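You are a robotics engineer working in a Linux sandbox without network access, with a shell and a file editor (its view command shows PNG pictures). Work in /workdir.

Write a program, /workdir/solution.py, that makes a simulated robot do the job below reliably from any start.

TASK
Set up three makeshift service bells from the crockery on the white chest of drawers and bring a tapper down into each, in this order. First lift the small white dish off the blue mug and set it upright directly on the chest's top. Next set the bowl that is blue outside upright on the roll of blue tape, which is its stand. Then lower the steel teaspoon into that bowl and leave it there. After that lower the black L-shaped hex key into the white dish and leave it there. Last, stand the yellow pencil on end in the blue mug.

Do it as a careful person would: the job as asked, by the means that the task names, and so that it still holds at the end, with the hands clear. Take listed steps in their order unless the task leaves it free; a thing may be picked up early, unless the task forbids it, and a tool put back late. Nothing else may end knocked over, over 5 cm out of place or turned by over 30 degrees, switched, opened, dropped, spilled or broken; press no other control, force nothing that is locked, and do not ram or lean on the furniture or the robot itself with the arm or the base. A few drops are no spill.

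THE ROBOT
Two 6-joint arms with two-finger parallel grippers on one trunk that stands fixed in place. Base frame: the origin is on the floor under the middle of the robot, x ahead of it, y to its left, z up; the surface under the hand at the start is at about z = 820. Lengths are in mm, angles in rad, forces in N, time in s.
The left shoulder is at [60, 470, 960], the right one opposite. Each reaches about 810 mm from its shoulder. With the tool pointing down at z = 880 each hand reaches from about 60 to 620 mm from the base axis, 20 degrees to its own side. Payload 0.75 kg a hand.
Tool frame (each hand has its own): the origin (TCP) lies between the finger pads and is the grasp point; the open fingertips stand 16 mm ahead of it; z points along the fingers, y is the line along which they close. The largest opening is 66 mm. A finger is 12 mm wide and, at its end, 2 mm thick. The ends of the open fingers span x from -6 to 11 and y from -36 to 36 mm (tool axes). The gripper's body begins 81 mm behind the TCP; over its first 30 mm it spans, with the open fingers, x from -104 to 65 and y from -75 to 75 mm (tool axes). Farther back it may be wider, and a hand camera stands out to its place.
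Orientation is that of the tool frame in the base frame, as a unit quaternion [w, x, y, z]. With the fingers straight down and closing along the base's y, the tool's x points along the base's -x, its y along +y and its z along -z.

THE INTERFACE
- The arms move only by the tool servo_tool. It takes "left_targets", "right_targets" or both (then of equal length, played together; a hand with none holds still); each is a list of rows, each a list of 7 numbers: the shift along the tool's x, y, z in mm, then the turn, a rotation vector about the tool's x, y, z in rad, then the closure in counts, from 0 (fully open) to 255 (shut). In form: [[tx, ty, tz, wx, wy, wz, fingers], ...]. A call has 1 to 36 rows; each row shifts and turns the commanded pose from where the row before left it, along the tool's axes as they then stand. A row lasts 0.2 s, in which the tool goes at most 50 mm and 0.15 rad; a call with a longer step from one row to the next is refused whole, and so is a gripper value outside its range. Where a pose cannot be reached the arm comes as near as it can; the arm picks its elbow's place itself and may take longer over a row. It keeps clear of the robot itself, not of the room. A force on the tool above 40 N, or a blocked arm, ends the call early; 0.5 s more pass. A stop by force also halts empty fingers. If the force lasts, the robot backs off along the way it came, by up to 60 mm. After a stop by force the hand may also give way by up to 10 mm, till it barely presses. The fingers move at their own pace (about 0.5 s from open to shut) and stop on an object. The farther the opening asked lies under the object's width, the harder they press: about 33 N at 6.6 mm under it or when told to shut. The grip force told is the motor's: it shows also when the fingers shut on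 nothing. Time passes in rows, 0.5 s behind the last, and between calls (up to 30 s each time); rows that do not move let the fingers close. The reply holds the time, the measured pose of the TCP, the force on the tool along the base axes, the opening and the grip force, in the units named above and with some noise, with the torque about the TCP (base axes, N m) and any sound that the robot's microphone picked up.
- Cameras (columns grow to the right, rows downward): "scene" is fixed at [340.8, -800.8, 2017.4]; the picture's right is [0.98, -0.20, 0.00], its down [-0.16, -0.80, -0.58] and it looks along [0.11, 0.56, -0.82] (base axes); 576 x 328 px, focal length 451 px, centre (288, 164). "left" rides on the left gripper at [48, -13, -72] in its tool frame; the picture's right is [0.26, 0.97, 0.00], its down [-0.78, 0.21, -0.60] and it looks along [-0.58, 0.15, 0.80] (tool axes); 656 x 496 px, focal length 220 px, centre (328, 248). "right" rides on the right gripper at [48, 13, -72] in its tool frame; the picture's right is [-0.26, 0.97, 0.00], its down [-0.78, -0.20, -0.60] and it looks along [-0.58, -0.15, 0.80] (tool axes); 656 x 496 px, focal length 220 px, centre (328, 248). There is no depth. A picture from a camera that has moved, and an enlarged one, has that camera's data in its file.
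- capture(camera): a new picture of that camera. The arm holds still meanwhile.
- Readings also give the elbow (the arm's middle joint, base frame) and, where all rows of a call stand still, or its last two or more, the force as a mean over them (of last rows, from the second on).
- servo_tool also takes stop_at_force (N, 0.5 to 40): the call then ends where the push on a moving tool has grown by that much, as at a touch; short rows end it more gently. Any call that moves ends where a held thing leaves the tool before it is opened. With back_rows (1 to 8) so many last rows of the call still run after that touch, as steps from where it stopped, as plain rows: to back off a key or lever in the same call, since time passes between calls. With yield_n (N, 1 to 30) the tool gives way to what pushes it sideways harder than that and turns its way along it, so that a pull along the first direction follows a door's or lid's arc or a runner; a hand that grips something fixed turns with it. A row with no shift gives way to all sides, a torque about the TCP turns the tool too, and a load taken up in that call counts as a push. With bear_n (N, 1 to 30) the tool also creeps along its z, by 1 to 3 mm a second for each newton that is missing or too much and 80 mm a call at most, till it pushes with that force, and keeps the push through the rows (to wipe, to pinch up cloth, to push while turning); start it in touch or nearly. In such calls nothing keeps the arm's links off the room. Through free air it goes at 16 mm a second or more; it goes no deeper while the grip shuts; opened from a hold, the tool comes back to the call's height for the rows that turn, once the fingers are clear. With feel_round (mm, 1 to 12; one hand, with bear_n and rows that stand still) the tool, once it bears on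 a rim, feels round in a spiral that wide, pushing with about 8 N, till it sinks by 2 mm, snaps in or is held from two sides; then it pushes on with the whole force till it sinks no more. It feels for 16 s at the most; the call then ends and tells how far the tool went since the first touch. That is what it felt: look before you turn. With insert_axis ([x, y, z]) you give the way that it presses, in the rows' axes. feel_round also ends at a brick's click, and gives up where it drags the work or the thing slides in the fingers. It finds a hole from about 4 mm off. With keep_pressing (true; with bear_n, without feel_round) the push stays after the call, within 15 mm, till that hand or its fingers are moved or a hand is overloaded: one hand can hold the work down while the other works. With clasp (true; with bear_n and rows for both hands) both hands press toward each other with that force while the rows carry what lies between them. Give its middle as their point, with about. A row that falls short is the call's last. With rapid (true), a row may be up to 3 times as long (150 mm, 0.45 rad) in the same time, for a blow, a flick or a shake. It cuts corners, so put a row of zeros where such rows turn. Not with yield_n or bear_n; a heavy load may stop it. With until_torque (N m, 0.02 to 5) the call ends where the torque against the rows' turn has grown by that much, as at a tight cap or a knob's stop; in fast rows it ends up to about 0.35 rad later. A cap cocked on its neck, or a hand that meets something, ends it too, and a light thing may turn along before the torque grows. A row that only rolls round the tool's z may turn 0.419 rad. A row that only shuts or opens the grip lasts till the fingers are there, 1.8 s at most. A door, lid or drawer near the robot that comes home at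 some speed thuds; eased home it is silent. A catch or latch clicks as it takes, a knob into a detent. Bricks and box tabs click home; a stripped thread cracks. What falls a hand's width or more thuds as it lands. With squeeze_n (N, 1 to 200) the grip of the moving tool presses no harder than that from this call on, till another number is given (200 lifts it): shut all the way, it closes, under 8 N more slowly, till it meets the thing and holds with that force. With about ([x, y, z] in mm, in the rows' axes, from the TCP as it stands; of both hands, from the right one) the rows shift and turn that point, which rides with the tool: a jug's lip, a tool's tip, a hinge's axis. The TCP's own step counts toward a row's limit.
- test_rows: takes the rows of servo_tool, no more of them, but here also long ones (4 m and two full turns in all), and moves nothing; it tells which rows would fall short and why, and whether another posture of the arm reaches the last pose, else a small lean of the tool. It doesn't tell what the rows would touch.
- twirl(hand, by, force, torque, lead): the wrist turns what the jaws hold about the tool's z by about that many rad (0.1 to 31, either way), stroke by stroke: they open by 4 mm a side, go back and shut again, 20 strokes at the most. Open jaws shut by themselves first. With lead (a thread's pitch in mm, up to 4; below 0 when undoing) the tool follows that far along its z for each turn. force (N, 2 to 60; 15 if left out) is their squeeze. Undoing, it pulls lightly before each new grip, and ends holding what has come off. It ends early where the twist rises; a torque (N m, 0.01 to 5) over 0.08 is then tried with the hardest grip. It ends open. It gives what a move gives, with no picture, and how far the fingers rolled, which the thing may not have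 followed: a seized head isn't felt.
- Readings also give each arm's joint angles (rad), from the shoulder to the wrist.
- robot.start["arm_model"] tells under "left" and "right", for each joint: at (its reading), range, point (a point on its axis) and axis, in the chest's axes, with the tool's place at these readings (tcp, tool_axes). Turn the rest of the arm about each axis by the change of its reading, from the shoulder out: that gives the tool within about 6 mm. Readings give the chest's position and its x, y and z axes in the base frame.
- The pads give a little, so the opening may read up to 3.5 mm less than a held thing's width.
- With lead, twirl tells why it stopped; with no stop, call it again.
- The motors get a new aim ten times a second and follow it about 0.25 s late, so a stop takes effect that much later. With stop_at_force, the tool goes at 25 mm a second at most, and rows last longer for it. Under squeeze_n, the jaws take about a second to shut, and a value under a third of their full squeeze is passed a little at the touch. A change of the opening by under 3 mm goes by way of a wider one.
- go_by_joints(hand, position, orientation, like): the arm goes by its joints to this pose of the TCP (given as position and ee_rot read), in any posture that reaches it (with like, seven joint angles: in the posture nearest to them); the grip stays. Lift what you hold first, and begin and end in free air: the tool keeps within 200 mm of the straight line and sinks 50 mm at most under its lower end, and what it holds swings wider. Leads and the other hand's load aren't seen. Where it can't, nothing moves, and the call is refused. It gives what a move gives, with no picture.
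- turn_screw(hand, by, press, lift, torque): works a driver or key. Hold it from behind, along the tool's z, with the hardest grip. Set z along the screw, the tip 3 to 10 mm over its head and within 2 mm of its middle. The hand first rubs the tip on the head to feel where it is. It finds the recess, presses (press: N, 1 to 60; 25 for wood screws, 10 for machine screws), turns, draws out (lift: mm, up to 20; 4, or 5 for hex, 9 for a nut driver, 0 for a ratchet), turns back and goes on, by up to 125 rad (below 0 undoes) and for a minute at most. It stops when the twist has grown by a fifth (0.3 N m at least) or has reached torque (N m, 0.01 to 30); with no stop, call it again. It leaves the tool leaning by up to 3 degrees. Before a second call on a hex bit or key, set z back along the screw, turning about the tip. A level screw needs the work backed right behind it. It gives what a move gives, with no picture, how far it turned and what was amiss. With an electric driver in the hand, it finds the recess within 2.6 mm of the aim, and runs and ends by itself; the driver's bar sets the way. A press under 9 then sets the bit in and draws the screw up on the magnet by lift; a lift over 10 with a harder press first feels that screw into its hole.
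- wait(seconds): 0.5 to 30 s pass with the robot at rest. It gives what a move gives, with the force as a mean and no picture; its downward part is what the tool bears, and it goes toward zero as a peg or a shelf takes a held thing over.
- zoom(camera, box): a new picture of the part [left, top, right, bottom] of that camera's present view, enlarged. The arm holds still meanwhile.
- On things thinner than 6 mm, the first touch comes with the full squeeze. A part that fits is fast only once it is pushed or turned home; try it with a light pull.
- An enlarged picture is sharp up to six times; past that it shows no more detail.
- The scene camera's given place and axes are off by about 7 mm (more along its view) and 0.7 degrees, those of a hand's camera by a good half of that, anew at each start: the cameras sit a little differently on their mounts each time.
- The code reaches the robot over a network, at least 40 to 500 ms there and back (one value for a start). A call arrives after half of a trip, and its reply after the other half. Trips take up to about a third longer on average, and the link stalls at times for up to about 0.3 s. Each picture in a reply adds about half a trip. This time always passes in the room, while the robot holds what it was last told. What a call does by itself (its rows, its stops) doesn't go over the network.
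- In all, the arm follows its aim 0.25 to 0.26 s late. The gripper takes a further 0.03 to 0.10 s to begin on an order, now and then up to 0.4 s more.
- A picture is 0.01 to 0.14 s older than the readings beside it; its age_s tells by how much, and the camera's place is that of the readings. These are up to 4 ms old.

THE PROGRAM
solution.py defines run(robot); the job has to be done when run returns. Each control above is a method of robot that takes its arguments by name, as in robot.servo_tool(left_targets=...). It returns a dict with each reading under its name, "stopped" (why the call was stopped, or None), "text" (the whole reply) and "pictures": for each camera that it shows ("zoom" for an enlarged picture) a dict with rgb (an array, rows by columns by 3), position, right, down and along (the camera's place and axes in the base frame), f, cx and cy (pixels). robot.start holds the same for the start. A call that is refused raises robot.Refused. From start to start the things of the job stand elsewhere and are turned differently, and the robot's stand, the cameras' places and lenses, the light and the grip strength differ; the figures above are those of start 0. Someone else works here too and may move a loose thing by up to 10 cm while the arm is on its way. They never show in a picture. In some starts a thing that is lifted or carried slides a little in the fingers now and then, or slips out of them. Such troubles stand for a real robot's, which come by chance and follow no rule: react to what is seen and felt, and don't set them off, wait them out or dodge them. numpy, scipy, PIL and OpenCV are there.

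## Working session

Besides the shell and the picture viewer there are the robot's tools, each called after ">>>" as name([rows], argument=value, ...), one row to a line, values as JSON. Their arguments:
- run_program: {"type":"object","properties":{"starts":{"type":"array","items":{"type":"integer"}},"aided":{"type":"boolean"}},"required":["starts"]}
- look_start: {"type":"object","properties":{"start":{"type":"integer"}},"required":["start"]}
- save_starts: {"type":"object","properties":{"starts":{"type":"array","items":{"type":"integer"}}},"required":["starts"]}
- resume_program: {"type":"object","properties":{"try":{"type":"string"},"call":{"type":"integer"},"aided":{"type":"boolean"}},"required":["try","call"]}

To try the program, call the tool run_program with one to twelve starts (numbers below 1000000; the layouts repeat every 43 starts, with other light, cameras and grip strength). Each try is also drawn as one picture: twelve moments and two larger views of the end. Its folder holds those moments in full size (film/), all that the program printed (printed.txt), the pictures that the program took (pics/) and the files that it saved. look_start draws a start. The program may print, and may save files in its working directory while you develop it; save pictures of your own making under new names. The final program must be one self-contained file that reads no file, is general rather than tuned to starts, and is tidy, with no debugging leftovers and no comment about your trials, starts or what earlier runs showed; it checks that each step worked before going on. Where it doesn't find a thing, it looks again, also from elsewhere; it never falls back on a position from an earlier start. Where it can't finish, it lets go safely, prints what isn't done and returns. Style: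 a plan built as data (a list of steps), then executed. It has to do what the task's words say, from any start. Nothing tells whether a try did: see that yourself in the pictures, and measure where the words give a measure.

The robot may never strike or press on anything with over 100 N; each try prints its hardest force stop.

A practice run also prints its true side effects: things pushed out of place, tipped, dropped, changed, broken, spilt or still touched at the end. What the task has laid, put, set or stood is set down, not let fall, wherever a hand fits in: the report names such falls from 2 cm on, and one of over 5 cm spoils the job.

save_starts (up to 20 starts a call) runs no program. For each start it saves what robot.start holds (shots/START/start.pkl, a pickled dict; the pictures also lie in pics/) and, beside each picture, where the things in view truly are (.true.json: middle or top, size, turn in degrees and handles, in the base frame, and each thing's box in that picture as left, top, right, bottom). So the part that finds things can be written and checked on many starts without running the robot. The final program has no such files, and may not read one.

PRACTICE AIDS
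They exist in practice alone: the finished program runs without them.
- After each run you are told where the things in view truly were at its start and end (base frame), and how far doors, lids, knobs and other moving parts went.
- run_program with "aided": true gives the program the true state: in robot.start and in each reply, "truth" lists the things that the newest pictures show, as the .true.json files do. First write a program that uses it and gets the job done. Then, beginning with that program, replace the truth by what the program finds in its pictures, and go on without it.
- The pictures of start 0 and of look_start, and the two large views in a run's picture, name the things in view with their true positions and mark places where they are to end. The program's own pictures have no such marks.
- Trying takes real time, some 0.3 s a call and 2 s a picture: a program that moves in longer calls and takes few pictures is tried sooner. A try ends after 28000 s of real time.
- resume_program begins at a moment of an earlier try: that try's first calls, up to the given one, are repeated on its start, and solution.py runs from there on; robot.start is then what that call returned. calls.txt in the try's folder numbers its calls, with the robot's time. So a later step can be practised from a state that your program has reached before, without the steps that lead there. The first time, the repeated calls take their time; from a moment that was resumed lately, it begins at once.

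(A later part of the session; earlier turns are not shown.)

```bash
cd /workdir && cat parts/p1_geometry.py parts/p2_shapes.py
```

```text
"""Sets up three service bells: dish, bowl and mug, each with its tapper.

The scene camera maps the chest's top. Each step of PLAN is then planned on that map, steered by the
camera of the working hand, and checked in a new survey before the next one begins.
Lengths are in mm and angles in rad; poses are 4 x 4 matrices in the base frame.
"""
from collections import Counter
from contextlib import suppress
from dataclasses import dataclass, replace
from itertools import islice, product

import cv2
import numpy as np
from scipy.spatial.transform import Rotation

# ---------------------------------------------------------------- geometry

UP = np.array([0.0, 0.0, 1.0])
DEG = np.pi / 180


def unit(v):
    v = np.asarray(v, float)
    return v / np.maximum(np.linalg.norm(v, axis=-1, keepdims=True), 1e-9)


def shift(x, y=None, z=None):
    """The pose that shifts by a vector, or by three numbers (arrays of them give arrays of poses)."""
    v = np.asarray(x, float) if y is None else np.stack(np.broadcast_arrays(x, y, z), -1)
    pose = np.tile(np.eye(4), v.shape[:-1] + (1, 1))
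    pose[..., :3, 3] = v
    return pose


def turn(axis, angle):
    """The pose that turns about the axis 'x', 'y' or 'z'."""
    i, j = {"x": (1, 2), "y": (2, 0), "z": (0, 1)}[axis]
    pose = np.tile(np.eye(4), np.shape(angle) + (1, 1))
    pose[..., i, i] = pose[..., j, j] = np.cos(angle)
    pose[..., j, i] = np.sin(angle)
    pose[..., i, j] = -np.sin(angle)
    return pose


def inverse(pose):
    return np.linalg.inv(pose)


def place(pose, points):
    """Points given in the frame of a pose (or of several), in the frame that the pose is given in."""
    return np.asarray(points, float) @ np.swapaxes(pose[..., :3, :3], -1, -2) + pose[..., None, :3, 3]


def nudged(pose, change):
    """The pose shifted by change[:3] and turned about its own origin by the rotation vector change[3:]."""
    new = pose.copy()
    new[:3, 3] += change[:3]
    new[:3, :3] = Rotation.from_rotvec(change[3:]).as_matrix() @ pose[:3, :3]
    return new


def difference(new, old):
    """The change for which nudged(old, change) is new."""
    return np.r_[new[:3, 3] - old[:3, 3], Rotation.from_matrix(new[:3, :3] @ old[:3, :3].T).as_rotvec()]


def lever(arm):
    """Converts a small change about a pivot into the change about the point at `arm` from it."""
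    matrix = np.eye(6)
    matrix[:3, 3:] = np.cross(arm, np.eye(3))
    return matrix


def spread(*sigmas):
    return np.diag(np.square(sigmas))


def apart(a, b):
    """The level distance between two poses."""
    return np.linalg.norm(a[..., :2, 3] - b[..., :2, 3], axis=-1)


def lean(pose):
    return np.arccos(np.clip(pose[..., 2, 2], -1, 1))


def unspun(pose, like):
    """The pose, turned about its own z till it is nearest to the other."""
    rest = inverse(pose) @ like
    return pose @ turn("z", np.arctan2(rest[1, 0] - rest[0, 1], rest[0, 0] + rest[1, 1]))


def to_polyline(points, corners):
    """The distances of points from a line through the corners."""
    least = np.inf
    for a, b in zip(corners[:-1], corners[1:]):
        off = points - a
        off = off - np.clip(off @ (b - a) / ((b - a) @ (b - a)), 0, 1)[..., None] * (b - a)
        least = np.minimum(least, np.einsum("...i,...i", off, off))
    return np.sqrt(least)


def along_polyline(corners, step):
    """Points about a step apart on a line through the corners, whose further columns are blended too."""
    corners = np.asarray(corners, float)
    run = np.r_[0, np.cumsum(np.linalg.norm(np.diff(corners[:, :3], axis=0), axis=1))]
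    at = np.linspace(0, run[-1], int(np.ceil(run[-1] / step)) + 1)
    return np.column_stack([np.interp(at, run, column) for column in corners.T])


def around(radius, height, count):
    angle = np.arange(count) * 2 * np.pi / count
    return np.column_stack([radius * np.cos(angle), radius * np.sin(angle), np.full(count, float(height))])


# ---------------------------------------------------------------- the things
#
# A thing's frame has its origin on the surface that it rests on, under its middle, with z up.
# Its outline, seen from an eye, is a table with a row for each point of it: the point, the outward
# normal of the plane of sight, the channel that shows the edge and the sign of its step outward
# (0 for either). Its probes are points that must show a certain colour. Of a thing that is handled,
# `opening` is the gap with which the fingers come, `thickness` the range of the gap in a sound grip,
# and `leverage` the most (see Arm.leverage) at which an arm can lift it.

TOP = 820.0                             # height of the chest's top
HALF_TOP = np.array([225.0, 450.0])     # half its depth and width
LIGHT, BLUE = 0, 1


def edge_rows(points, normals, channel, sign):
    return np.column_stack([points, normals, np.full((len(points), 2), (channel, sign))])


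def curve_edge(eye, points, tangents, outward, channel, sign):
    normals = unit(np.cross(tangents, eye - points))
    return edge_rows(points, normals * np.sign((normals * outward).sum(1))[:, None], channel, sign)


def line_edge(eye, a, b, outward, channel, sign, count):
    points = a + (b - a) * np.linspace(0.06, 0.94, count)[:, None]
    return curve_edge(eye, points, b - a, outward, channel, sign)


def ring_edge(eye, radius, height, channel, sign, count, side=0):
    """A level circle, or only its near (side 1) or far (side -1) part."""
    points = around(radius, height, count)
    outward = unit(points * [1, 1, 0])
    normals = unit(np.cross(np.cross(UP, outward), eye - points)) * np.sign(eye[2] - height)
    return edge_rows(points, normals, channel, sign)[side * ((eye - points) * outward).sum(1) >= 0]


def flank_edge(eye, profile, channel, sign, count):
    """Both flanks of a body of revolution whose profile is given as (radius, height), from below."""
    radii, heights = np.transpose(profile)
    height = np.linspace(heights[0], heights[-1], count + 2)[1:-1]
    radius = np.interp(height, heights, radii)
    slope = (np.interp(height + 3, heights, radii) - np.interp(height - 3, heights, radii)) / 6
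    cosine = (radius + slope * (eye[2] - height)) / max(np.hypot(*eye[:2]), 1.0)
    rows = []
    for way in (1, -1):
        angle = np.arctan2(eye[1], eye[0]) + way * np.arccos(np.clip(cosine, -1, 1))
        points = np.column_stack([radius * np.cos(angle), radius * np.sin(angle), height])
        normals = unit(np.column_stack([np.cos(angle), np.sin(angle), -slope]))
        rows.append(edge_rows(points, normals, channel, sign)[abs(cosine) < 0.95])
    return np.vstack(rows)


def rod_edge(eye, a, b, channel, sign, count):
    """Both sides of a round rod between two ends, each given as (x, y, z, radius)."""
    a, b = np.array(a, float), np.array(b, float)
    axis = a + (b - a) * np.linspace(0.04, 0.96, count)[:, None]
    normals = unit(np.cross((b - a)[:3], eye - axis[:, :3]))
    return np.vstack([edge_rows(axis[:, :3] + way * axis[:, 3:] * normals, way * normals, channel, sign)
                      for way in (1, -1)])


def end_edge(eye, end, outward, channel, sign):
    """The end of a rod; it counts four times, as nothing else tells the place along the rod."""
    points = np.tile(np.array(end, float), (4, 1))
    return curve_edge(eye, points, np.cross(outward, eye - points), outward, channel, sign)


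def near_side(eye, radius, height):
    points = around(radius, height, 24)
    return points[unit(points * [1, 1, 0]) @ unit(eye * [1, 1, 0]) > 0.45]


class Round:
    """A body of revolution: its section is a line of (radius, height) with a half thickness.

    Its grips pinch the wall: the fingertips' radius and height, and the tool's outward and sideways lean in degrees.
    """
    lies = faces = shift(0, 0, [0])
    least_share, leverage, berth = 0.5, np.inf, 0

    def __init__(self):
        self.section = np.array(self.section, float)
        self.radius, self.height = self.section.max(0) + self.half
        rings = along_polyline(np.column_stack([self.section, np.zeros(len(self.section))]), 14)[:, :2]
        points = np.vstack([around(r, z, max(1, int(r / 2.2))) for r, z in rings])
        self.balls = np.column_stack([points, np.full(len(points), self.half)])
        self.hull = np.vstack([around(r + self.half, z + way * self.half, 24)
                               for r, z in self.section for way in (-1, 1)])

    def distance(self, points):
        flat = np.stack([np.hypot(points[..., 0], points[..., 1]), points[..., 2]], -1)
        return to_polyline(flat, self.section) - self.half


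class Slim:
    """A long thing: its spine is a line of (x, y, z, radius). It is gripped at its holds, with any of the tilts."""
    lies, faces = turn("z", np.arange(120) * 3 * DEG), shift(0, 0, [0])
    rolls = (0,)    # about its length, in degrees, when one end is off the ground
    least_share, leverage = 0.6, np.inf
    berth = 7       # extra room that everything else leaves it, as a fingertip's touch can flick it away
    tilts, opening, thickness = (-45, -30, -15, 0, 15, 30, 45), 30, (3, 11)

    def __init__(self):
        self.spine = np.array(self.spine, float)
        self.balls = along_polyline(self.spine, 7)
        self.radius = np.hypot(*self.spine[:, :2].T).max() + 3
        self.height = self.spine[:, 2].max() + 3
        self.hull = np.vstack([self.balls[:, :3] + way * self.balls[:, 3:] for way in (*np.eye(3), *-np.eye(3))])

    def distance(self, points):
        return np.min([to_polyline(points, pair[:, :3]) - pair[:, 3].mean()
                       for pair in np.stack([self.spine[:-1], self.spine[1:]], 1)], 0)


class Dish(Round):
    name = "dish"
    section, half = [(0, 2), (36, 2), (43, 7), (46, 13), (48, 21)], 2.0
    grips = [(45.0, 9.8, 17, tilt) for tilt in (-45, -30, -15, 0, 15, 30, 45)]
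    opening, thickness = 30, (1, 9)

    def outline(self, eye):
        return np.vstack([ring_edge(eye, 49.5, 22, LIGHT, -1, 72, side=1),
                          ring_edge(eye, 49.5, 22, LIGHT, 0, 72, side=-1)])

    def probes(self, eye):
        return [("pale", np.vstack([around(40, 22, 10), around(20, 22, 5)]))]


class Bowl(Round):
    name = "bowl"
    section, half = [(0, 7), (30, 7), (31, 2), (31, 7), (45, 14), (57, 24), (65, 36), (70, 50), (73, 66)], 2.0
    grips = [(66.4, 40, 18, 0), (66.8, 41, 17, -15), (67.5, 43, 16, -30), (68, 44, 15, -38), (68.2, 45, 15, -45)]
    opening, thickness, leverage = 36, (6.5, 16), 1200.0

    def outline(self, eye):
        return ring_edge(eye, 73.3, 67.5, LIGHT, -1, 90)

    def probes(self, eye):
        return [("pale", np.vstack([around(64, 67, 12), around(30, 67, 6)]))]


class Tape(Round):
    name = "tape"
    section, half = [(42, 4), (51, 4), (51, 21), (42, 21), (42, 4)], 4.0
    least_share = 0.25

    def outline(self, eye):
        return np.vstack([ring_edge(eye, 55, 25, BLUE, -1, 48, side=-1), ring_edge(eye, 41, 25, BLUE, 1, 40),
                          ring_edge(eye, 55, 0.3, BLUE, -1, 48, side=1),
                          flank_edge(eye, [(55, 0), (55, 25)], BLUE, -1, 3)])

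    def probes(self, eye):
        return [("blue", np.vstack([around(48, 25, 16), near_side(eye, 55, 10)])), ("not blue", around(28, 25, 8)),
                ("not blue", near_side(eye, 66, 0))]


class Mug(Round):
    name = "mug"
    section, half = [(0, 3), (36.5, 3), (36.5, 92.5)], 2.5
    handle = np.array([(40, 0, 80), (58, 0, 81), (70, 0, 68), (71, 0, 48), (60, 0, 32), (40, 0, 26)], float)

    def __init__(self):
        super().__init__()
        self.radius = 78

    def distance(self, points):
        return np.minimum(super().distance(points), to_polyline(points, self.handle) - 8)

    def outline(self, eye):
        return np.vstack([ring_edge(eye, 37, 1.5, BLUE, -1, 40, side=1), ring_edge(eye, 37.5, 94, BLUE, 1, 40),
                          flank_edge(eye, [(37.5, 3), (39.3, 92)], BLUE, -1, 12)])

    def probes(self, eye):
        return [("bluish", np.vstack([near_side(eye, 37.5, height) for height in (12, 30, 50)]))]


class Bottle(Round):
    name = "bottle"
    section, half = [(0, 16), (16, 16), (16, 140), (0, 200)], 16.0
    least_share = 1.0

    def outline(self, eye):
        return np.vstack([ring_edge(eye, 15.5, 216, BLUE, 1, 24, side=-1),
                          ring_edge(eye, 15.5, 203, BLUE, 1, 24, side=1)])

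    def probes(self, eye):
        return [("yellow", around(9, 215, 8)), ("not yellow", around(32, 212, 12))]


class Spoon(Slim):
    name = "spoon"
    spine = [(-66, 0, 2.5, 3), (-48, 0, 3, 3), (0, 0, 10, 2.5), (24, 0, 11, 2.5), (40, 0, 8, 8), (60, 0, 8, 8)]
    holds, thickness = (-40, -30, -18, -6), (1, 11)     # the fingers may roll it onto its edge

    def outline(self, eye):
        angle = np.linspace(-2.7, 2.7, 24)
        head = np.column_stack([49.5 + 22 * np.cos(angle), 14.2 * np.sin(angle), np.full(24, 9.0)])
        tangents = np.column_stack([-22 * np.sin(angle), 14.2 * np.cos(angle), np.zeros(24)])
        return np.vstack([curve_edge(eye, head, tangents, head - [48, 0, 9], LIGHT, 0),
                          rod_edge(eye, (-66, 0, 2, 4.4), (-45, 0, 3, 4.4), LIGHT, 0, 4),
                          rod_edge(eye, (-42, 0, 3.3, 4.2), (18, 0, 12, 2.4), LIGHT, 0, 11),
                          end_edge(eye, (-70, 0, 2), -np.eye(3)[0], LIGHT, 0)])

    def probes(self, eye):
        axis = along_polyline(self.spine[:4, :3], 9)
        beside = np.vstack([axis[:-1] + [0, 17, 0], axis[:-1] - [0, 17, 0], [(-82, 0, 0)],
                            around(30, 6, 8)[[0, 1, 2, 6, 7]] * [1.3, 1, 1] + [49, 0, 0]])
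        head = np.vstack([around(5, 8, 5), around(10.5, 9, 12)]) * [1.6, 1, 1] + [49, 0, 0]
        return [("steel", head), ("steel", axis), ("not steel", beside)]


class Key(Slim):
    """The short leg is at the +x end and points along +y; with the other face up, the frame's z points down."""
    name = "hex key"
    spine = [(-45, 0, 2.5, 2.7), (38, 0, 2.5, 2.7), (45, 7, 2.5, 2.7), (45, 31, 2.5, 2.7)]
    faces = shift(0, [0, 31], [0, 5]) @ turn("x", [0, np.pi])
    lies = np.vstack([Slim.lies @ face for face in faces])
    rolls = (0, -30, -65, -115, -150, 180)
    holds, opening = (-20, -8, 6), 26

    def outline(self, eye):
        return np.vstack([rod_edge(eye, (-47, 0, 2.5, 2.7), (37, 0, 2.5, 2.7), LIGHT, 1, 16),
                          rod_edge(eye, (45, 8, 2.5, 2.7), (45, 33, 2.5, 2.7), LIGHT, 1, 7),
                          end_edge(eye, (-47.5, 0, 2.5), -np.eye(3)[0], LIGHT, 1),
                          end_edge(eye, (45, 33.5, 2.5), np.eye(3)[1], LIGHT, 1)])

    def probes(self, eye):
        long_leg, short_leg = along_polyline(self.spine[:2, :3], 7), along_polyline(self.spine[2:, :3], 5)
        beside = np.vstack([long_leg[:-1] + [0, 10, 0], long_leg - [0, 10, 0], short_leg + [10, 0, 0]])
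        beyond = along_polyline([(-59, 0, 2.5), (-53, 0, 2.5)], 3)
        return [("black", long_leg), ("black", short_leg), ("not black", beside), ("not black", beyond)]


class Pencil(Slim):
    """The point is at the +x end."""
    name = "pencil"
    spine = [(-83, 0, 3.7, 3.8), (74, 0, 3.7, 3.8), (87, 0, 3.7, 1)]
    holds, tilts = (-40, -28, 28, 40), (-45, -35, -25, -12, 0, 12, 25, 35, 45)

    def outline(self, eye):
        return np.vstack([rod_edge(eye, (-63, 0, 3.7, 3.7), (74, 0, 3.7, 3.7), BLUE, 1, 24),
                          rod_edge(eye, (76, 0, 3.7, 3.3), (85, 0, 3.7, 1.7), BLUE, 1, 2),
                          end_edge(eye, (-63.5, 0, 3.7), -np.eye(3)[0], BLUE, 1),
                          end_edge(eye, (-86.5, 0, 3.7), -np.eye(3)[0], BLUE, 1),
                          end_edge(eye, (86.5, 0, 3.7), np.eye(3)[0], BLUE, 1)])

    def probes(self, eye):
        axis = along_polyline([(-59, 0, 3.7), (75, 0, 3.7)], 8)
        return [("yellow", axis), ("not yellow", np.vstack([axis[::2] + [0, 12, 0], axis[::2] - [0, 12, 0]])),
                ("pink", along_polyline([(-84, 0, 3.7), (-80, 0, 3.7)], 2)), ("yellow", axis[[0, 0, -1, -1]])]


class Chest:
    """The slab of the chest's top; the frame's origin is the middle of its upper face."""
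    name = "chest"

    def outline(self, eye):
        corners = np.array([(-1, -1, 0), (1, -1, 0), (1, 1, 0), (-1, 1, 0)]) * [*HALF_TOP, 0]
        rows = []
        for a, b in zip(corners, np.roll(corners, -1, 0)):
            count, facing = int(np.linalg.norm(b - a) / 18), unit(eye - a) @ unit(a + b) > 0.1
            rows.append(line_edge(eye, a, b, a + b, LIGHT, 0, count))
            if facing:
                rows.append(line_edge(eye, a - 20 * UP, b - 20 * UP, -UP, LIGHT, -1, count // 2))
        return np.vstack(rows)

    def probes(self, eye):
        inside = np.array([(x, y, 0) for x in (-0.9, 0, 0.9) for y in np.linspace(-0.95, 0.95, 9)])
        return [("pale", inside * [*HALF_TOP, 0])]


class Edges:
    """Outlines given in the base frame, taken together as one shape at a pose that has no turn."""

    def __init__(self, rows, pose):
        self.rows = rows - np.r_[pose[:3, 3], np.zeros(5)]

    def outline(self, eye):
        return self.rows.copy()

    def probes(self, eye):
        return []


DISH, BOWL, TAPE, MUG, BOTTLE = Dish(), Bowl(), Tape(), Mug(), Bottle()
SPOON, KEY, PENCIL, CHEST = Spoon(), Key(), Pencil(), Chest()
```

```bash
cd /workdir && cat parts/p3_vision.py parts/p5_map.py parts/p7_steps.py
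```

```text
# ---------------------------------------------------------------- seeing

def ramp(value, low, high):
    return np.clip((value - low) / (high - low), 0, 1)


def sample(image, pixels, outside=0.0):
    """The image at an array of pixel positions."""
    flat = pixels.reshape(-1, 2).astype(np.float32)
    padded = np.zeros((len(flat) // 1024 + 1, 1024, 2), np.float32)
    padded.reshape(-1, 2)[:len(flat)] = flat
    values = cv2.remap(image, padded, None, cv2.INTER_LINEAR, borderValue=outside)
    return values.reshape(-1)[:len(flat)].reshape(pixels.shape[:-1])


def camera_pose(picture):
    pose = shift(picture["position"])
    axes = np.column_stack([picture["right"], picture["down"], picture["along"]])
    pose[:3, :3] = Rotation.from_matrix(axes).as_matrix()
    return pose


class View:
    """A picture with its camera. `open` is 0 where the picture tells nothing, as behind the fingers."""

    def __init__(self, picture, pose, top):
        self.rgb = picture["rgb"]
        self.pose, self.f = pose, picture["f"]
        self.centre = np.array([picture["cx"], picture["cy"]]) - 0.5
        self.open = np.zeros(self.rgb.shape[:2], np.float32)
        self.open[2:-2, 2:-2] = 1
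        image = cv2.GaussianBlur(self.rgb.astype(np.float32), (0, 0), 0.8)
        image /= self.white(top)
        self.red = image[..., 0] - image[..., 1] - abs(image[..., 1] - image[..., 2]) / 2
        self.channels = (image @ np.float32([0.4, 0.45, 0.15]), image[..., 2] - image[..., 0])
        self.colours = {}

    @property
    def eye(self):
        return self.pose[:3, 3]

    def project(self, points):
        local = (points - self.eye) @ self.pose[:3, :3]
        pixels = self.centre + self.f * local[..., :2] / np.maximum(local[..., 2:], 1.0)
        return np.where(local[..., 2:] > 5, np.clip(pixels, -20000, 20000), -20000)

    def white(self, top):
        """The colour of the chest's top in this light."""
        grid = np.array(list(product(np.linspace(-1, 1, 30), np.linspace(-1, 1, 60), [0])))
        pixels = self.project(place(top, grid * [*HALF_TOP, 0]))
        column, row = pixels[sample(self.open, pixels) > 0.5].astype(int).T
        colours = (self.rgb[row, column] if len(row) > 50 else self.rgb[::8, ::8]).reshape(-1, 3).astype(np.float32)
        brightness = colours.sum(1)
        return np.maximum(np.median(colours[brightness >= 0.75 * np.percentile(brightness, 85)], 0), 20)

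    def colour(self, name):
        """How well each pixel fits the name, from 0 to 1."""
        if name not in self.colours:
            light, blue = self.channels
            if name.startswith("not "):
                fit = 1 - self.colour(name[4:])
            elif name == "blue":
                fit = ramp(blue / (light + 0.15), 0.2, 0.4)
            elif name == "bluish":
                fit = ramp(blue / (light + 0.15), 0.08, 0.22)
            elif name == "yellow":
                fit = ramp(-blue / (light + 0.15), 0.3, 0.5)
            elif name == "pink":
                fit = ramp(self.red / (light + 0.15), 0.04, 0.14)
            elif name == "black":
                fit = ramp(-light, -0.62, -0.42) * ramp(-abs(blue), -0.16, -0.1)
            elif name == "pale":
                fit = ramp(light, 0.45, 0.6) * ramp(-abs(blue), -0.28, -0.18)
            else:
                size = min(int(46 * self.f / max(self.eye[2] - TOP, 60)) | 1, 151)
                ground = cv2.medianBlur(np.clip(light * 150, 1, 255).astype(np.uint8), size) / np.float32(150)
                contrast = cv2.GaussianBlur(abs(light / ground - 1), (0, 0), 1)
                fit = ramp(contrast, 0.04, 0.13) * ramp(-abs(blue), -0.2, -0.12) * ramp(light, 0.15, 0.3)
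            self.colours[name] = fit.astype(np.float32)
        return self.colours[name]

    def cover(self, points, margin=0, mask=None):
        """Blanks the convex outline of the points in the mask, or else in `open`."""
        mask = self.open if mask is None else mask
        ahead = points[(points - self.eye) @ self.pose[:3, 2] > 6]
        if len(ahead) > 2:
            hull = cv2.convexHull(np.rint(self.project(ahead)).astype(np.int32))
            cv2.fillConvexPoly(mask, hull, 0)
            if margin:
                cv2.polylines(mask, [hull], True, 0, 2 * margin)

    def within(self, points):
        """A mask that is open inside the convex outline of the points alone."""
        outside = np.ones_like(self.open)
        self.cover(points, 0, outside)
        return 1 - outside

    def edges(self, shape, pose, mask):
        """The open part of a shape's outline: its rows in the base frame, its pixels and their normals."""
        rows = shape.outline(place(inverse(pose), self.eye)[0])
        rows[:, :3], rows[:, 3:6] = place(pose, rows[:, :3]), rows[:, 3:6] @ pose[:3, :3].T
        pixels = self.project(rows[:, :3])
        seen = sample(mask, pixels) > 0.9
        return rows[seen], pixels[seen], unit(rows[seen, 3:6] @ self.pose[:3, :2]), seen.sum() / max(len(seen), 1)

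    def steps(self, rows, pixels, normals, reach, mask):
        """For each point of an outline, the strength of its kind of edge at each pixel across it."""
        across = pixels[:, None] + np.arange(-reach - 1, reach + 2)[:, None] * normals[:, None]
        aside = normals[:, None, ::-1] * [1, -1]
        light, blue = (sum(sample(channel, across + k * aside) for k in (-1, 0, 1)) / 3 for channel in self.channels)
        profile = np.where(rows[:, 6:7] == LIGHT, light, blue)
        step = (profile[:, 2:] - profile[:, :-2]) / 2
        step = np.where(rows[:, 7:8] == 0, abs(step), step * rows[:, 7:8])
        clear = sample(mask, across) > 0.9
        return np.maximum(step, 0) * (clear[:, 2:] & clear[:, :-2])

    def colour_score(self, shape, pose, offsets, mask):
        """How well the probes fit at the pose, shifted by each offset: that of the worst kind of probe."""
        scores = []
        for name, points in shape.probes(place(inverse(pose), self.eye)[0]):
            pixels = self.project(place(pose, points) + offsets[:, None])
            seen = sample(mask, pixels)
            scores.append(((sample(self.colour(name), pixels) * seen).sum(1) + 0.6) / (seen.sum(1) + 1))
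        return np.min(scores, 0)


@dataclass
class Sighting:
    """A pose at which a view shows a shape, and how well."""
    pose: np.ndarray
    support: float = 0.0        # share of the open outline that lies on edges
    share: float = 0.0          # share of the outline that is open
    colour: float = 0.0
    doubt: np.ndarray = None    # covariance of the pose

    @property
    def quality(self):
        return self.support * min(1.0, self.colour / 0.75) * min(1.0, self.share / 0.25)


def fit(view, shape, pose, doubt, reach, mask=None, seed=0):
    """Moves the shape, as far as the covariance `doubt` lets it, till its outline lies on the picture's edges.

    Within a wide reach (in pixels) poses are drawn at random; a narrow one is settled by least squares.
    """
    mask = view.open if mask is None else mask
    random, prior, expected = np.random.default_rng(seed), np.linalg.inv(doubt), pose
    for reach in [r for r in (reach, reach * 2 // 3, reach // 3) if r > 4] + [4, 3, 2, 2]:
        rows, pixels, normals, share = view.edges(shape, pose, mask)
        if len(rows) < 8:
            return Sighting(expected, doubt=doubt)
        steps = view.steps(rows, pixels, normals, reach, mask)
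        local = (rows[:, :3] - view.eye) @ view.pose[:3, :3]
        pull = np.column_stack([normals, -(normals * local[:, :2]).sum(1) / local[:, 2]])
        pull = view.f / local[:, 2:] * pull @ view.pose[:3, :3].T
        jacobian = np.column_stack([pull, np.cross(rows[:, :3] - pose[:3, 3], pull)])
        off, each, change = difference(pose, expected), np.arange(len(rows)), np.zeros(6)
        if reach > 4:
            scatter = np.linalg.inv(jacobian.T @ jacobian / len(rows) / (reach / 2.5) ** 2 + prior)
            scatter = np.linalg.cholesky(scatter + 1e-12 * np.eye(6))
            strength = np.pad(steps / (steps + 0.03), ((0, 0), (1, 1)))
            for scale in (1, 0.6, 0.35, 0.2, 0.1):
                blurred = cv2.GaussianBlur(strength, (0, 1), max(0.6, reach * scale / 8))
                draws = np.vstack([change, change + scale * random.standard_normal((1500, 6)) @ scatter.T])
                at = np.clip(np.rint(draws @ jacobian.T).astype(int) + reach + 1, 0, 2 * reach + 2)
                strain = ((draws + off) @ prior * (draws + off)).sum(1)
                change = draws[np.argmax(blurred[each, at].sum(1) - 0.15 * strain)]
        else:
            peak = np.clip(steps.argmax(1), 1, 2 * reach - 1)
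            before, here, after = (steps[each, peak + k] for k in (-1, 0, 1))
            found = (here > 0.007) & (here >= before) & (here >= after)
            miss = peak - reach + np.clip((before - after) / np.minimum(2 * (before - 2 * here + after), -1e-6), -1, 1)
            for _ in range(5):
                left = miss - jacobian @ change
                weights = found / (1 + (left / 0.8) ** 2)
                firmness = jacobian.T @ (jacobian * weights[:, None]) + prior
                change = np.linalg.solve(firmness, jacobian.T @ (weights * miss) - prior @ off)
        pose = nudged(pose, change)
    support = (found * ramp(-abs(left), -2.0, -1.0) * ramp(here, 0.004, 0.012)).mean()
    colour = view.colour_score(shape, pose, np.zeros((1, 3)), mask)[0] if shape.probes(view.eye) else 1.0
    return Sighting(pose, support, share, colour, np.linalg.inv(firmness))


def best_of(sightings):
    return max(sightings, key=lambda sighting: sighting.quality, default=Sighting(None))


def best_fit(view, shape, pose, doubt, reach, mask=None):
    return best_of(fit(view, shape, pose, doubt, reach, mask, seed) for seed in range(3))


def likely_poses(view, shape, bases, offsets, mask, count):
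    """The best few of all base poses, each shifted by every offset, by their probes and outlines."""
    middle, found = offsets.mean(0), []
    offsets = offsets - middle
    for base in bases:
        base = shift(middle) @ base
        colour = view.colour_score(shape, base, offsets, mask)
        hopeful, colour = offsets[colour > 0.45], colour[colour > 0.45]
        rows = shape.outline(place(inverse(base), view.eye)[0])[::2]
        points, normals = place(base, rows[:, :3]), rows[:, 3:6] @ base[:3, :3].T
        for start in range(0, len(hopeful), 4000):
            at = points + hopeful[start:start + 4000, None]
            span = np.maximum(np.linalg.norm(at - view.eye, axis=-1, keepdims=True) * 1.3 / view.f, 1.5)
            outer, inner = view.project(at + span * normals), view.project(at - span * normals)
            step = np.zeros(at.shape[:2])
            for number, channel in enumerate(view.channels):
                k = rows[:, 6] == number
                step[:, k] = sample(channel, outer[:, k]) - sample(channel, inner[:, k])
            step = np.maximum(np.where(rows[:, 7] == 0, abs(step), step * rows[:, 7]), 0)
            seen = sample(mask, outer) * sample(mask, inner)
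            edge = (step / (step + 0.05) * seen).sum(1) / np.maximum(seen.sum(1), 0.55 * len(rows))
            score = edge * colour[start:start + 4000]
            found += [(score[i], shift(hopeful[start + i]) @ base) for i in np.argsort(-score)[:40]]
    best = []
    for _, pose in sorted(found, key=lambda entry: -entry[0]):
        if all(apart(pose, other) > 8 or np.abs(pose - other)[:3, :3].max() > 0.25 for other in best):
            best.append(pose)
            if len(best) == count:
                break
    return best


def level_grid(middle, half, step):
    x, y = np.meshgrid(*(np.arange(-h, h + step / 2, step) for h in half))
    return np.column_stack([x.ravel(), y.ravel(), np.zeros(x.size)]) + [middle[0], middle[1], 0]


def search(view, shape, bases, offsets, doubt, mask=None, count=4):
    """The best sighting of the shape at any of the base poses, shifted by any of the offsets."""
    mask = view.open if mask is None else mask
    if isinstance(shape, Slim):
        name, points = shape.probes(view.eye)[0]
        middles = place(bases, points).mean(1)
        pixels = view.project(offsets + middles.mean(0) * UP)
        offsets = offsets[sample(cv2.dilate(view.colour(name) * mask, np.ones((3, 3))), pixels) > 0.5]
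        bases = shift(-middles * [1, 1, 0]) @ bases
    poses = likely_poses(view, shape, bases, offsets, mask, count) if len(offsets) else []
    return best_of(fit(view, shape, pose, doubt, 6, mask) for pose in poses)


def joined(wide, tiles):
    """One large picture from a camera's whole view and enlarged parts of it."""
    f = max(tile["f"] for tile in tiles)
    centre = np.array([wide["cx"], wide["cy"]]) * f / wide["f"]
    size = (2 * centre).astype(int)
    canvas = np.zeros((size[1], size[0], 3), np.uint8)
    for picture in [wide] + tiles:
        scale = f / picture["f"]
        origin = centre - 0.5 - scale * (np.array([picture["cx"], picture["cy"]]) - 0.5)
        warp = np.column_stack([scale * np.eye(2), origin])
        part = cv2.warpAffine(picture["rgb"], warp, size, flags=cv2.INTER_CUBIC, borderMode=cv2.BORDER_REPLICATE)
        inside = cv2.warpAffine(np.ones(picture["rgb"].shape[:2], np.uint8), warp, size, flags=cv2.INTER_NEAREST) > 0
        if picture is not wide:
            gain = canvas[inside].mean(0) / part[inside].mean(0)
            part = np.clip(part * gain.astype(np.float32), 0, 255).astype(np.uint8)
        canvas[inside | (picture is wide)] = part[inside | (picture is wide)]
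    return {"rgb": canvas, "f": f, "cx": centre[0], "cy": centre[1]}


# ---------------------------------------------------------------- the map

class Table:
    """The chest's top and the pose of each thing on it."""

    def __init__(self, top, things=(), failed=()):
        self.top, self.things = top, dict(things)
        self.failed = list(failed)  # tool poses of grasps that came to nothing

    def changed(self, shape, pose):
        return Table(self.top, {**self.things, shape: pose}, self.failed)

    def margin(self, points):
        """How far points lie inside the edge of the top."""
        return (HALF_TOP - abs(place(inverse(self.top), points)[..., :2])).min(-1)

    def clearance(self, balls, without=(), floor=True):
        """The least gap, up to 40 mm, that each set of balls leaves to the things, the top and the walls."""
        centres, radii = balls[..., :3], balls[..., 3]
        gaps = np.minimum((self.top[:2, 3] + HALF_TOP + 10 - centres[..., :2]).min(-1) - radii, 40.0)
        if floor:
            gaps = np.minimum(gaps, centres[..., 2] - TOP - radii)
        for shape, pose in self.things.items():
            if shape not in without:
                local = place(inverse(pose), centres)
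                near = (np.hypot(local[..., 0], local[..., 1]) - radii < shape.radius + 40) & \
                       (local[..., 2] - radii < shape.height + 40)
                gaps[near] = np.minimum(gaps[near], shape.distance(local[near]) - radii[near] - shape.berth)
        return gaps.min(-1)

    def depth(self, shape, pose, other):
        """How deep the shape's core at this pose would lie in another thing; below 0, how far off it."""
        if other not in self.things:
            return -np.inf
        return -other.distance(place(inverse(self.things[other]) @ pose, shape.balls[:, :3])).min()

    def hemmed(self, shape):
        """Whether the shape lies on the top and can't be lifted without grazing another thing."""
        balls = place_balls(shift(0, 0, [20, 45, 70]) @ self.things[shape], shape.balls)
        return self.rests_on(shape, CHEST) and self.clearance(balls, (shape,)).min() < 2

    def rests_on(self, shape, support):
        """Whether the shape lies on or in the support; crockery has to be upright for that."""
        pose = self.things.get(shape)
        if pose is None or isinstance(shape, Round) and lean(pose) > 5 * DEG:
            return False
        if support is CHEST:
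            return pose[2, 3] < TOP + 8
        at = self.things.get(support)
        if at is None or pose[2, 3] < at[2, 3] + 0.4 * support.height:
            return False
        if shape is KEY:    # the middles of both legs have to be inside
            return apart(pose @ shift([0, 45], [0, 19], 0), at).max() < DISH.radius + 2
        return apart(pose, at) < (12 if shape is BOWL else 60)

    def bare(self, view, shape, under=None):
        """Where the view shows no round thing but the shape and the one under it.

        A slim shape is sought against the top alone, and the faint spoon also apart from the other slim things.
        """
        mask = view.open.copy()
        for other, pose in self.things.items():
            if other not in (shape, under) and (isinstance(other, Round) or shape is SPOON):
                view.cover(place(pose, other.hull), 3, mask)
        if isinstance(shape, Slim):
            mask *= view.within(place(self.top, level_grid((0, 0), HALF_TOP - 3, 6)))
        return mask

    def mask(self, view, shape, pose):
        """Where the view is open and no other thing stands before the shape."""
        if not isinstance(shape, Round) and pose[2, 3] < TOP + 10:
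            return self.bare(view, shape)
        mask, eye = view.open.copy(), shift(view.eye)
        for other, at in self.things.items():
            if other is not shape and isinstance(other, Round):
                hull, stacked = place(at, other.hull), apart(at, pose) < other.radius
                if at[2, 3] > pose[2, 3] if stacked else apart(at, eye) < apart(pose, eye):
                    view.cover(hull, 3, mask)
                elif stacked and isinstance(shape, Slim):
                    wall = hull[(hull - at[:3, 3]) @ ((view.eye - at[:3, 3]) * [1, 1, 0]) > 0]
                    mouth = place(at, around(other.section[-1, 0] - 2 * other.half, other.height, 24))
                    mask *= np.maximum(1 - view.within(wall), view.within(mouth))
        return mask

    def landmarks(self, view):
        return np.vstack([view.edges(shape, pose, self.mask(view, shape, pose))[0]
                          for shape, pose in {CHEST: self.top, **self.things}.items()
                          if shape is CHEST or doubt_about(pose) is LYING])




# ---------------------------------------------------------------- the plan

@dataclass
class Step:
    words: str
    thing: object
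    support: object
    seats: dict = None      # where the thing may be let go (see `pitched`), each with what speaks against it
    approach: float = 30.0  # height above the seat from which it is lowered
    lowest: float = 0.0     # least height of the TCP over the support's foot


PLAN = [
    Step("set the white dish upright on the chest's top", DISH, CHEST),
    Step("set the blue bowl upright on the roll of tape", BOWL, TAPE, {(0, 0, 0, 17): 0}, approach=35),
    Step("lower the teaspoon into the bowl", SPOON, BOWL,
         {(22, -16, 0, 45): 0.3, (30, -24, 0, 42): 0, (38, -28, 0, 47): 0.1, (45, -28, 0, 54): 0.4}, approach=75),
    Step("lower the hex key into the dish", KEY, DISH,
         {(15, -15, -15, 16.5): 0, (20, -18, -15, 19.5): 0.1, (26, -18, -15, 24): 0.5}, approach=45),
    Step("stand the pencil on end in the mug", PENCIL, MUG,
         {(90, 0, 0, 92): 0, (81, -6, 0, 91): 0.05, (72, -13, 0, 88): 0.4,
          (270, 0, 0, 92): 0, (261, -6, 0, 91): 0.05, (252, -13, 0, 88): 0.4}, approach=115, lowest=112),
]
```

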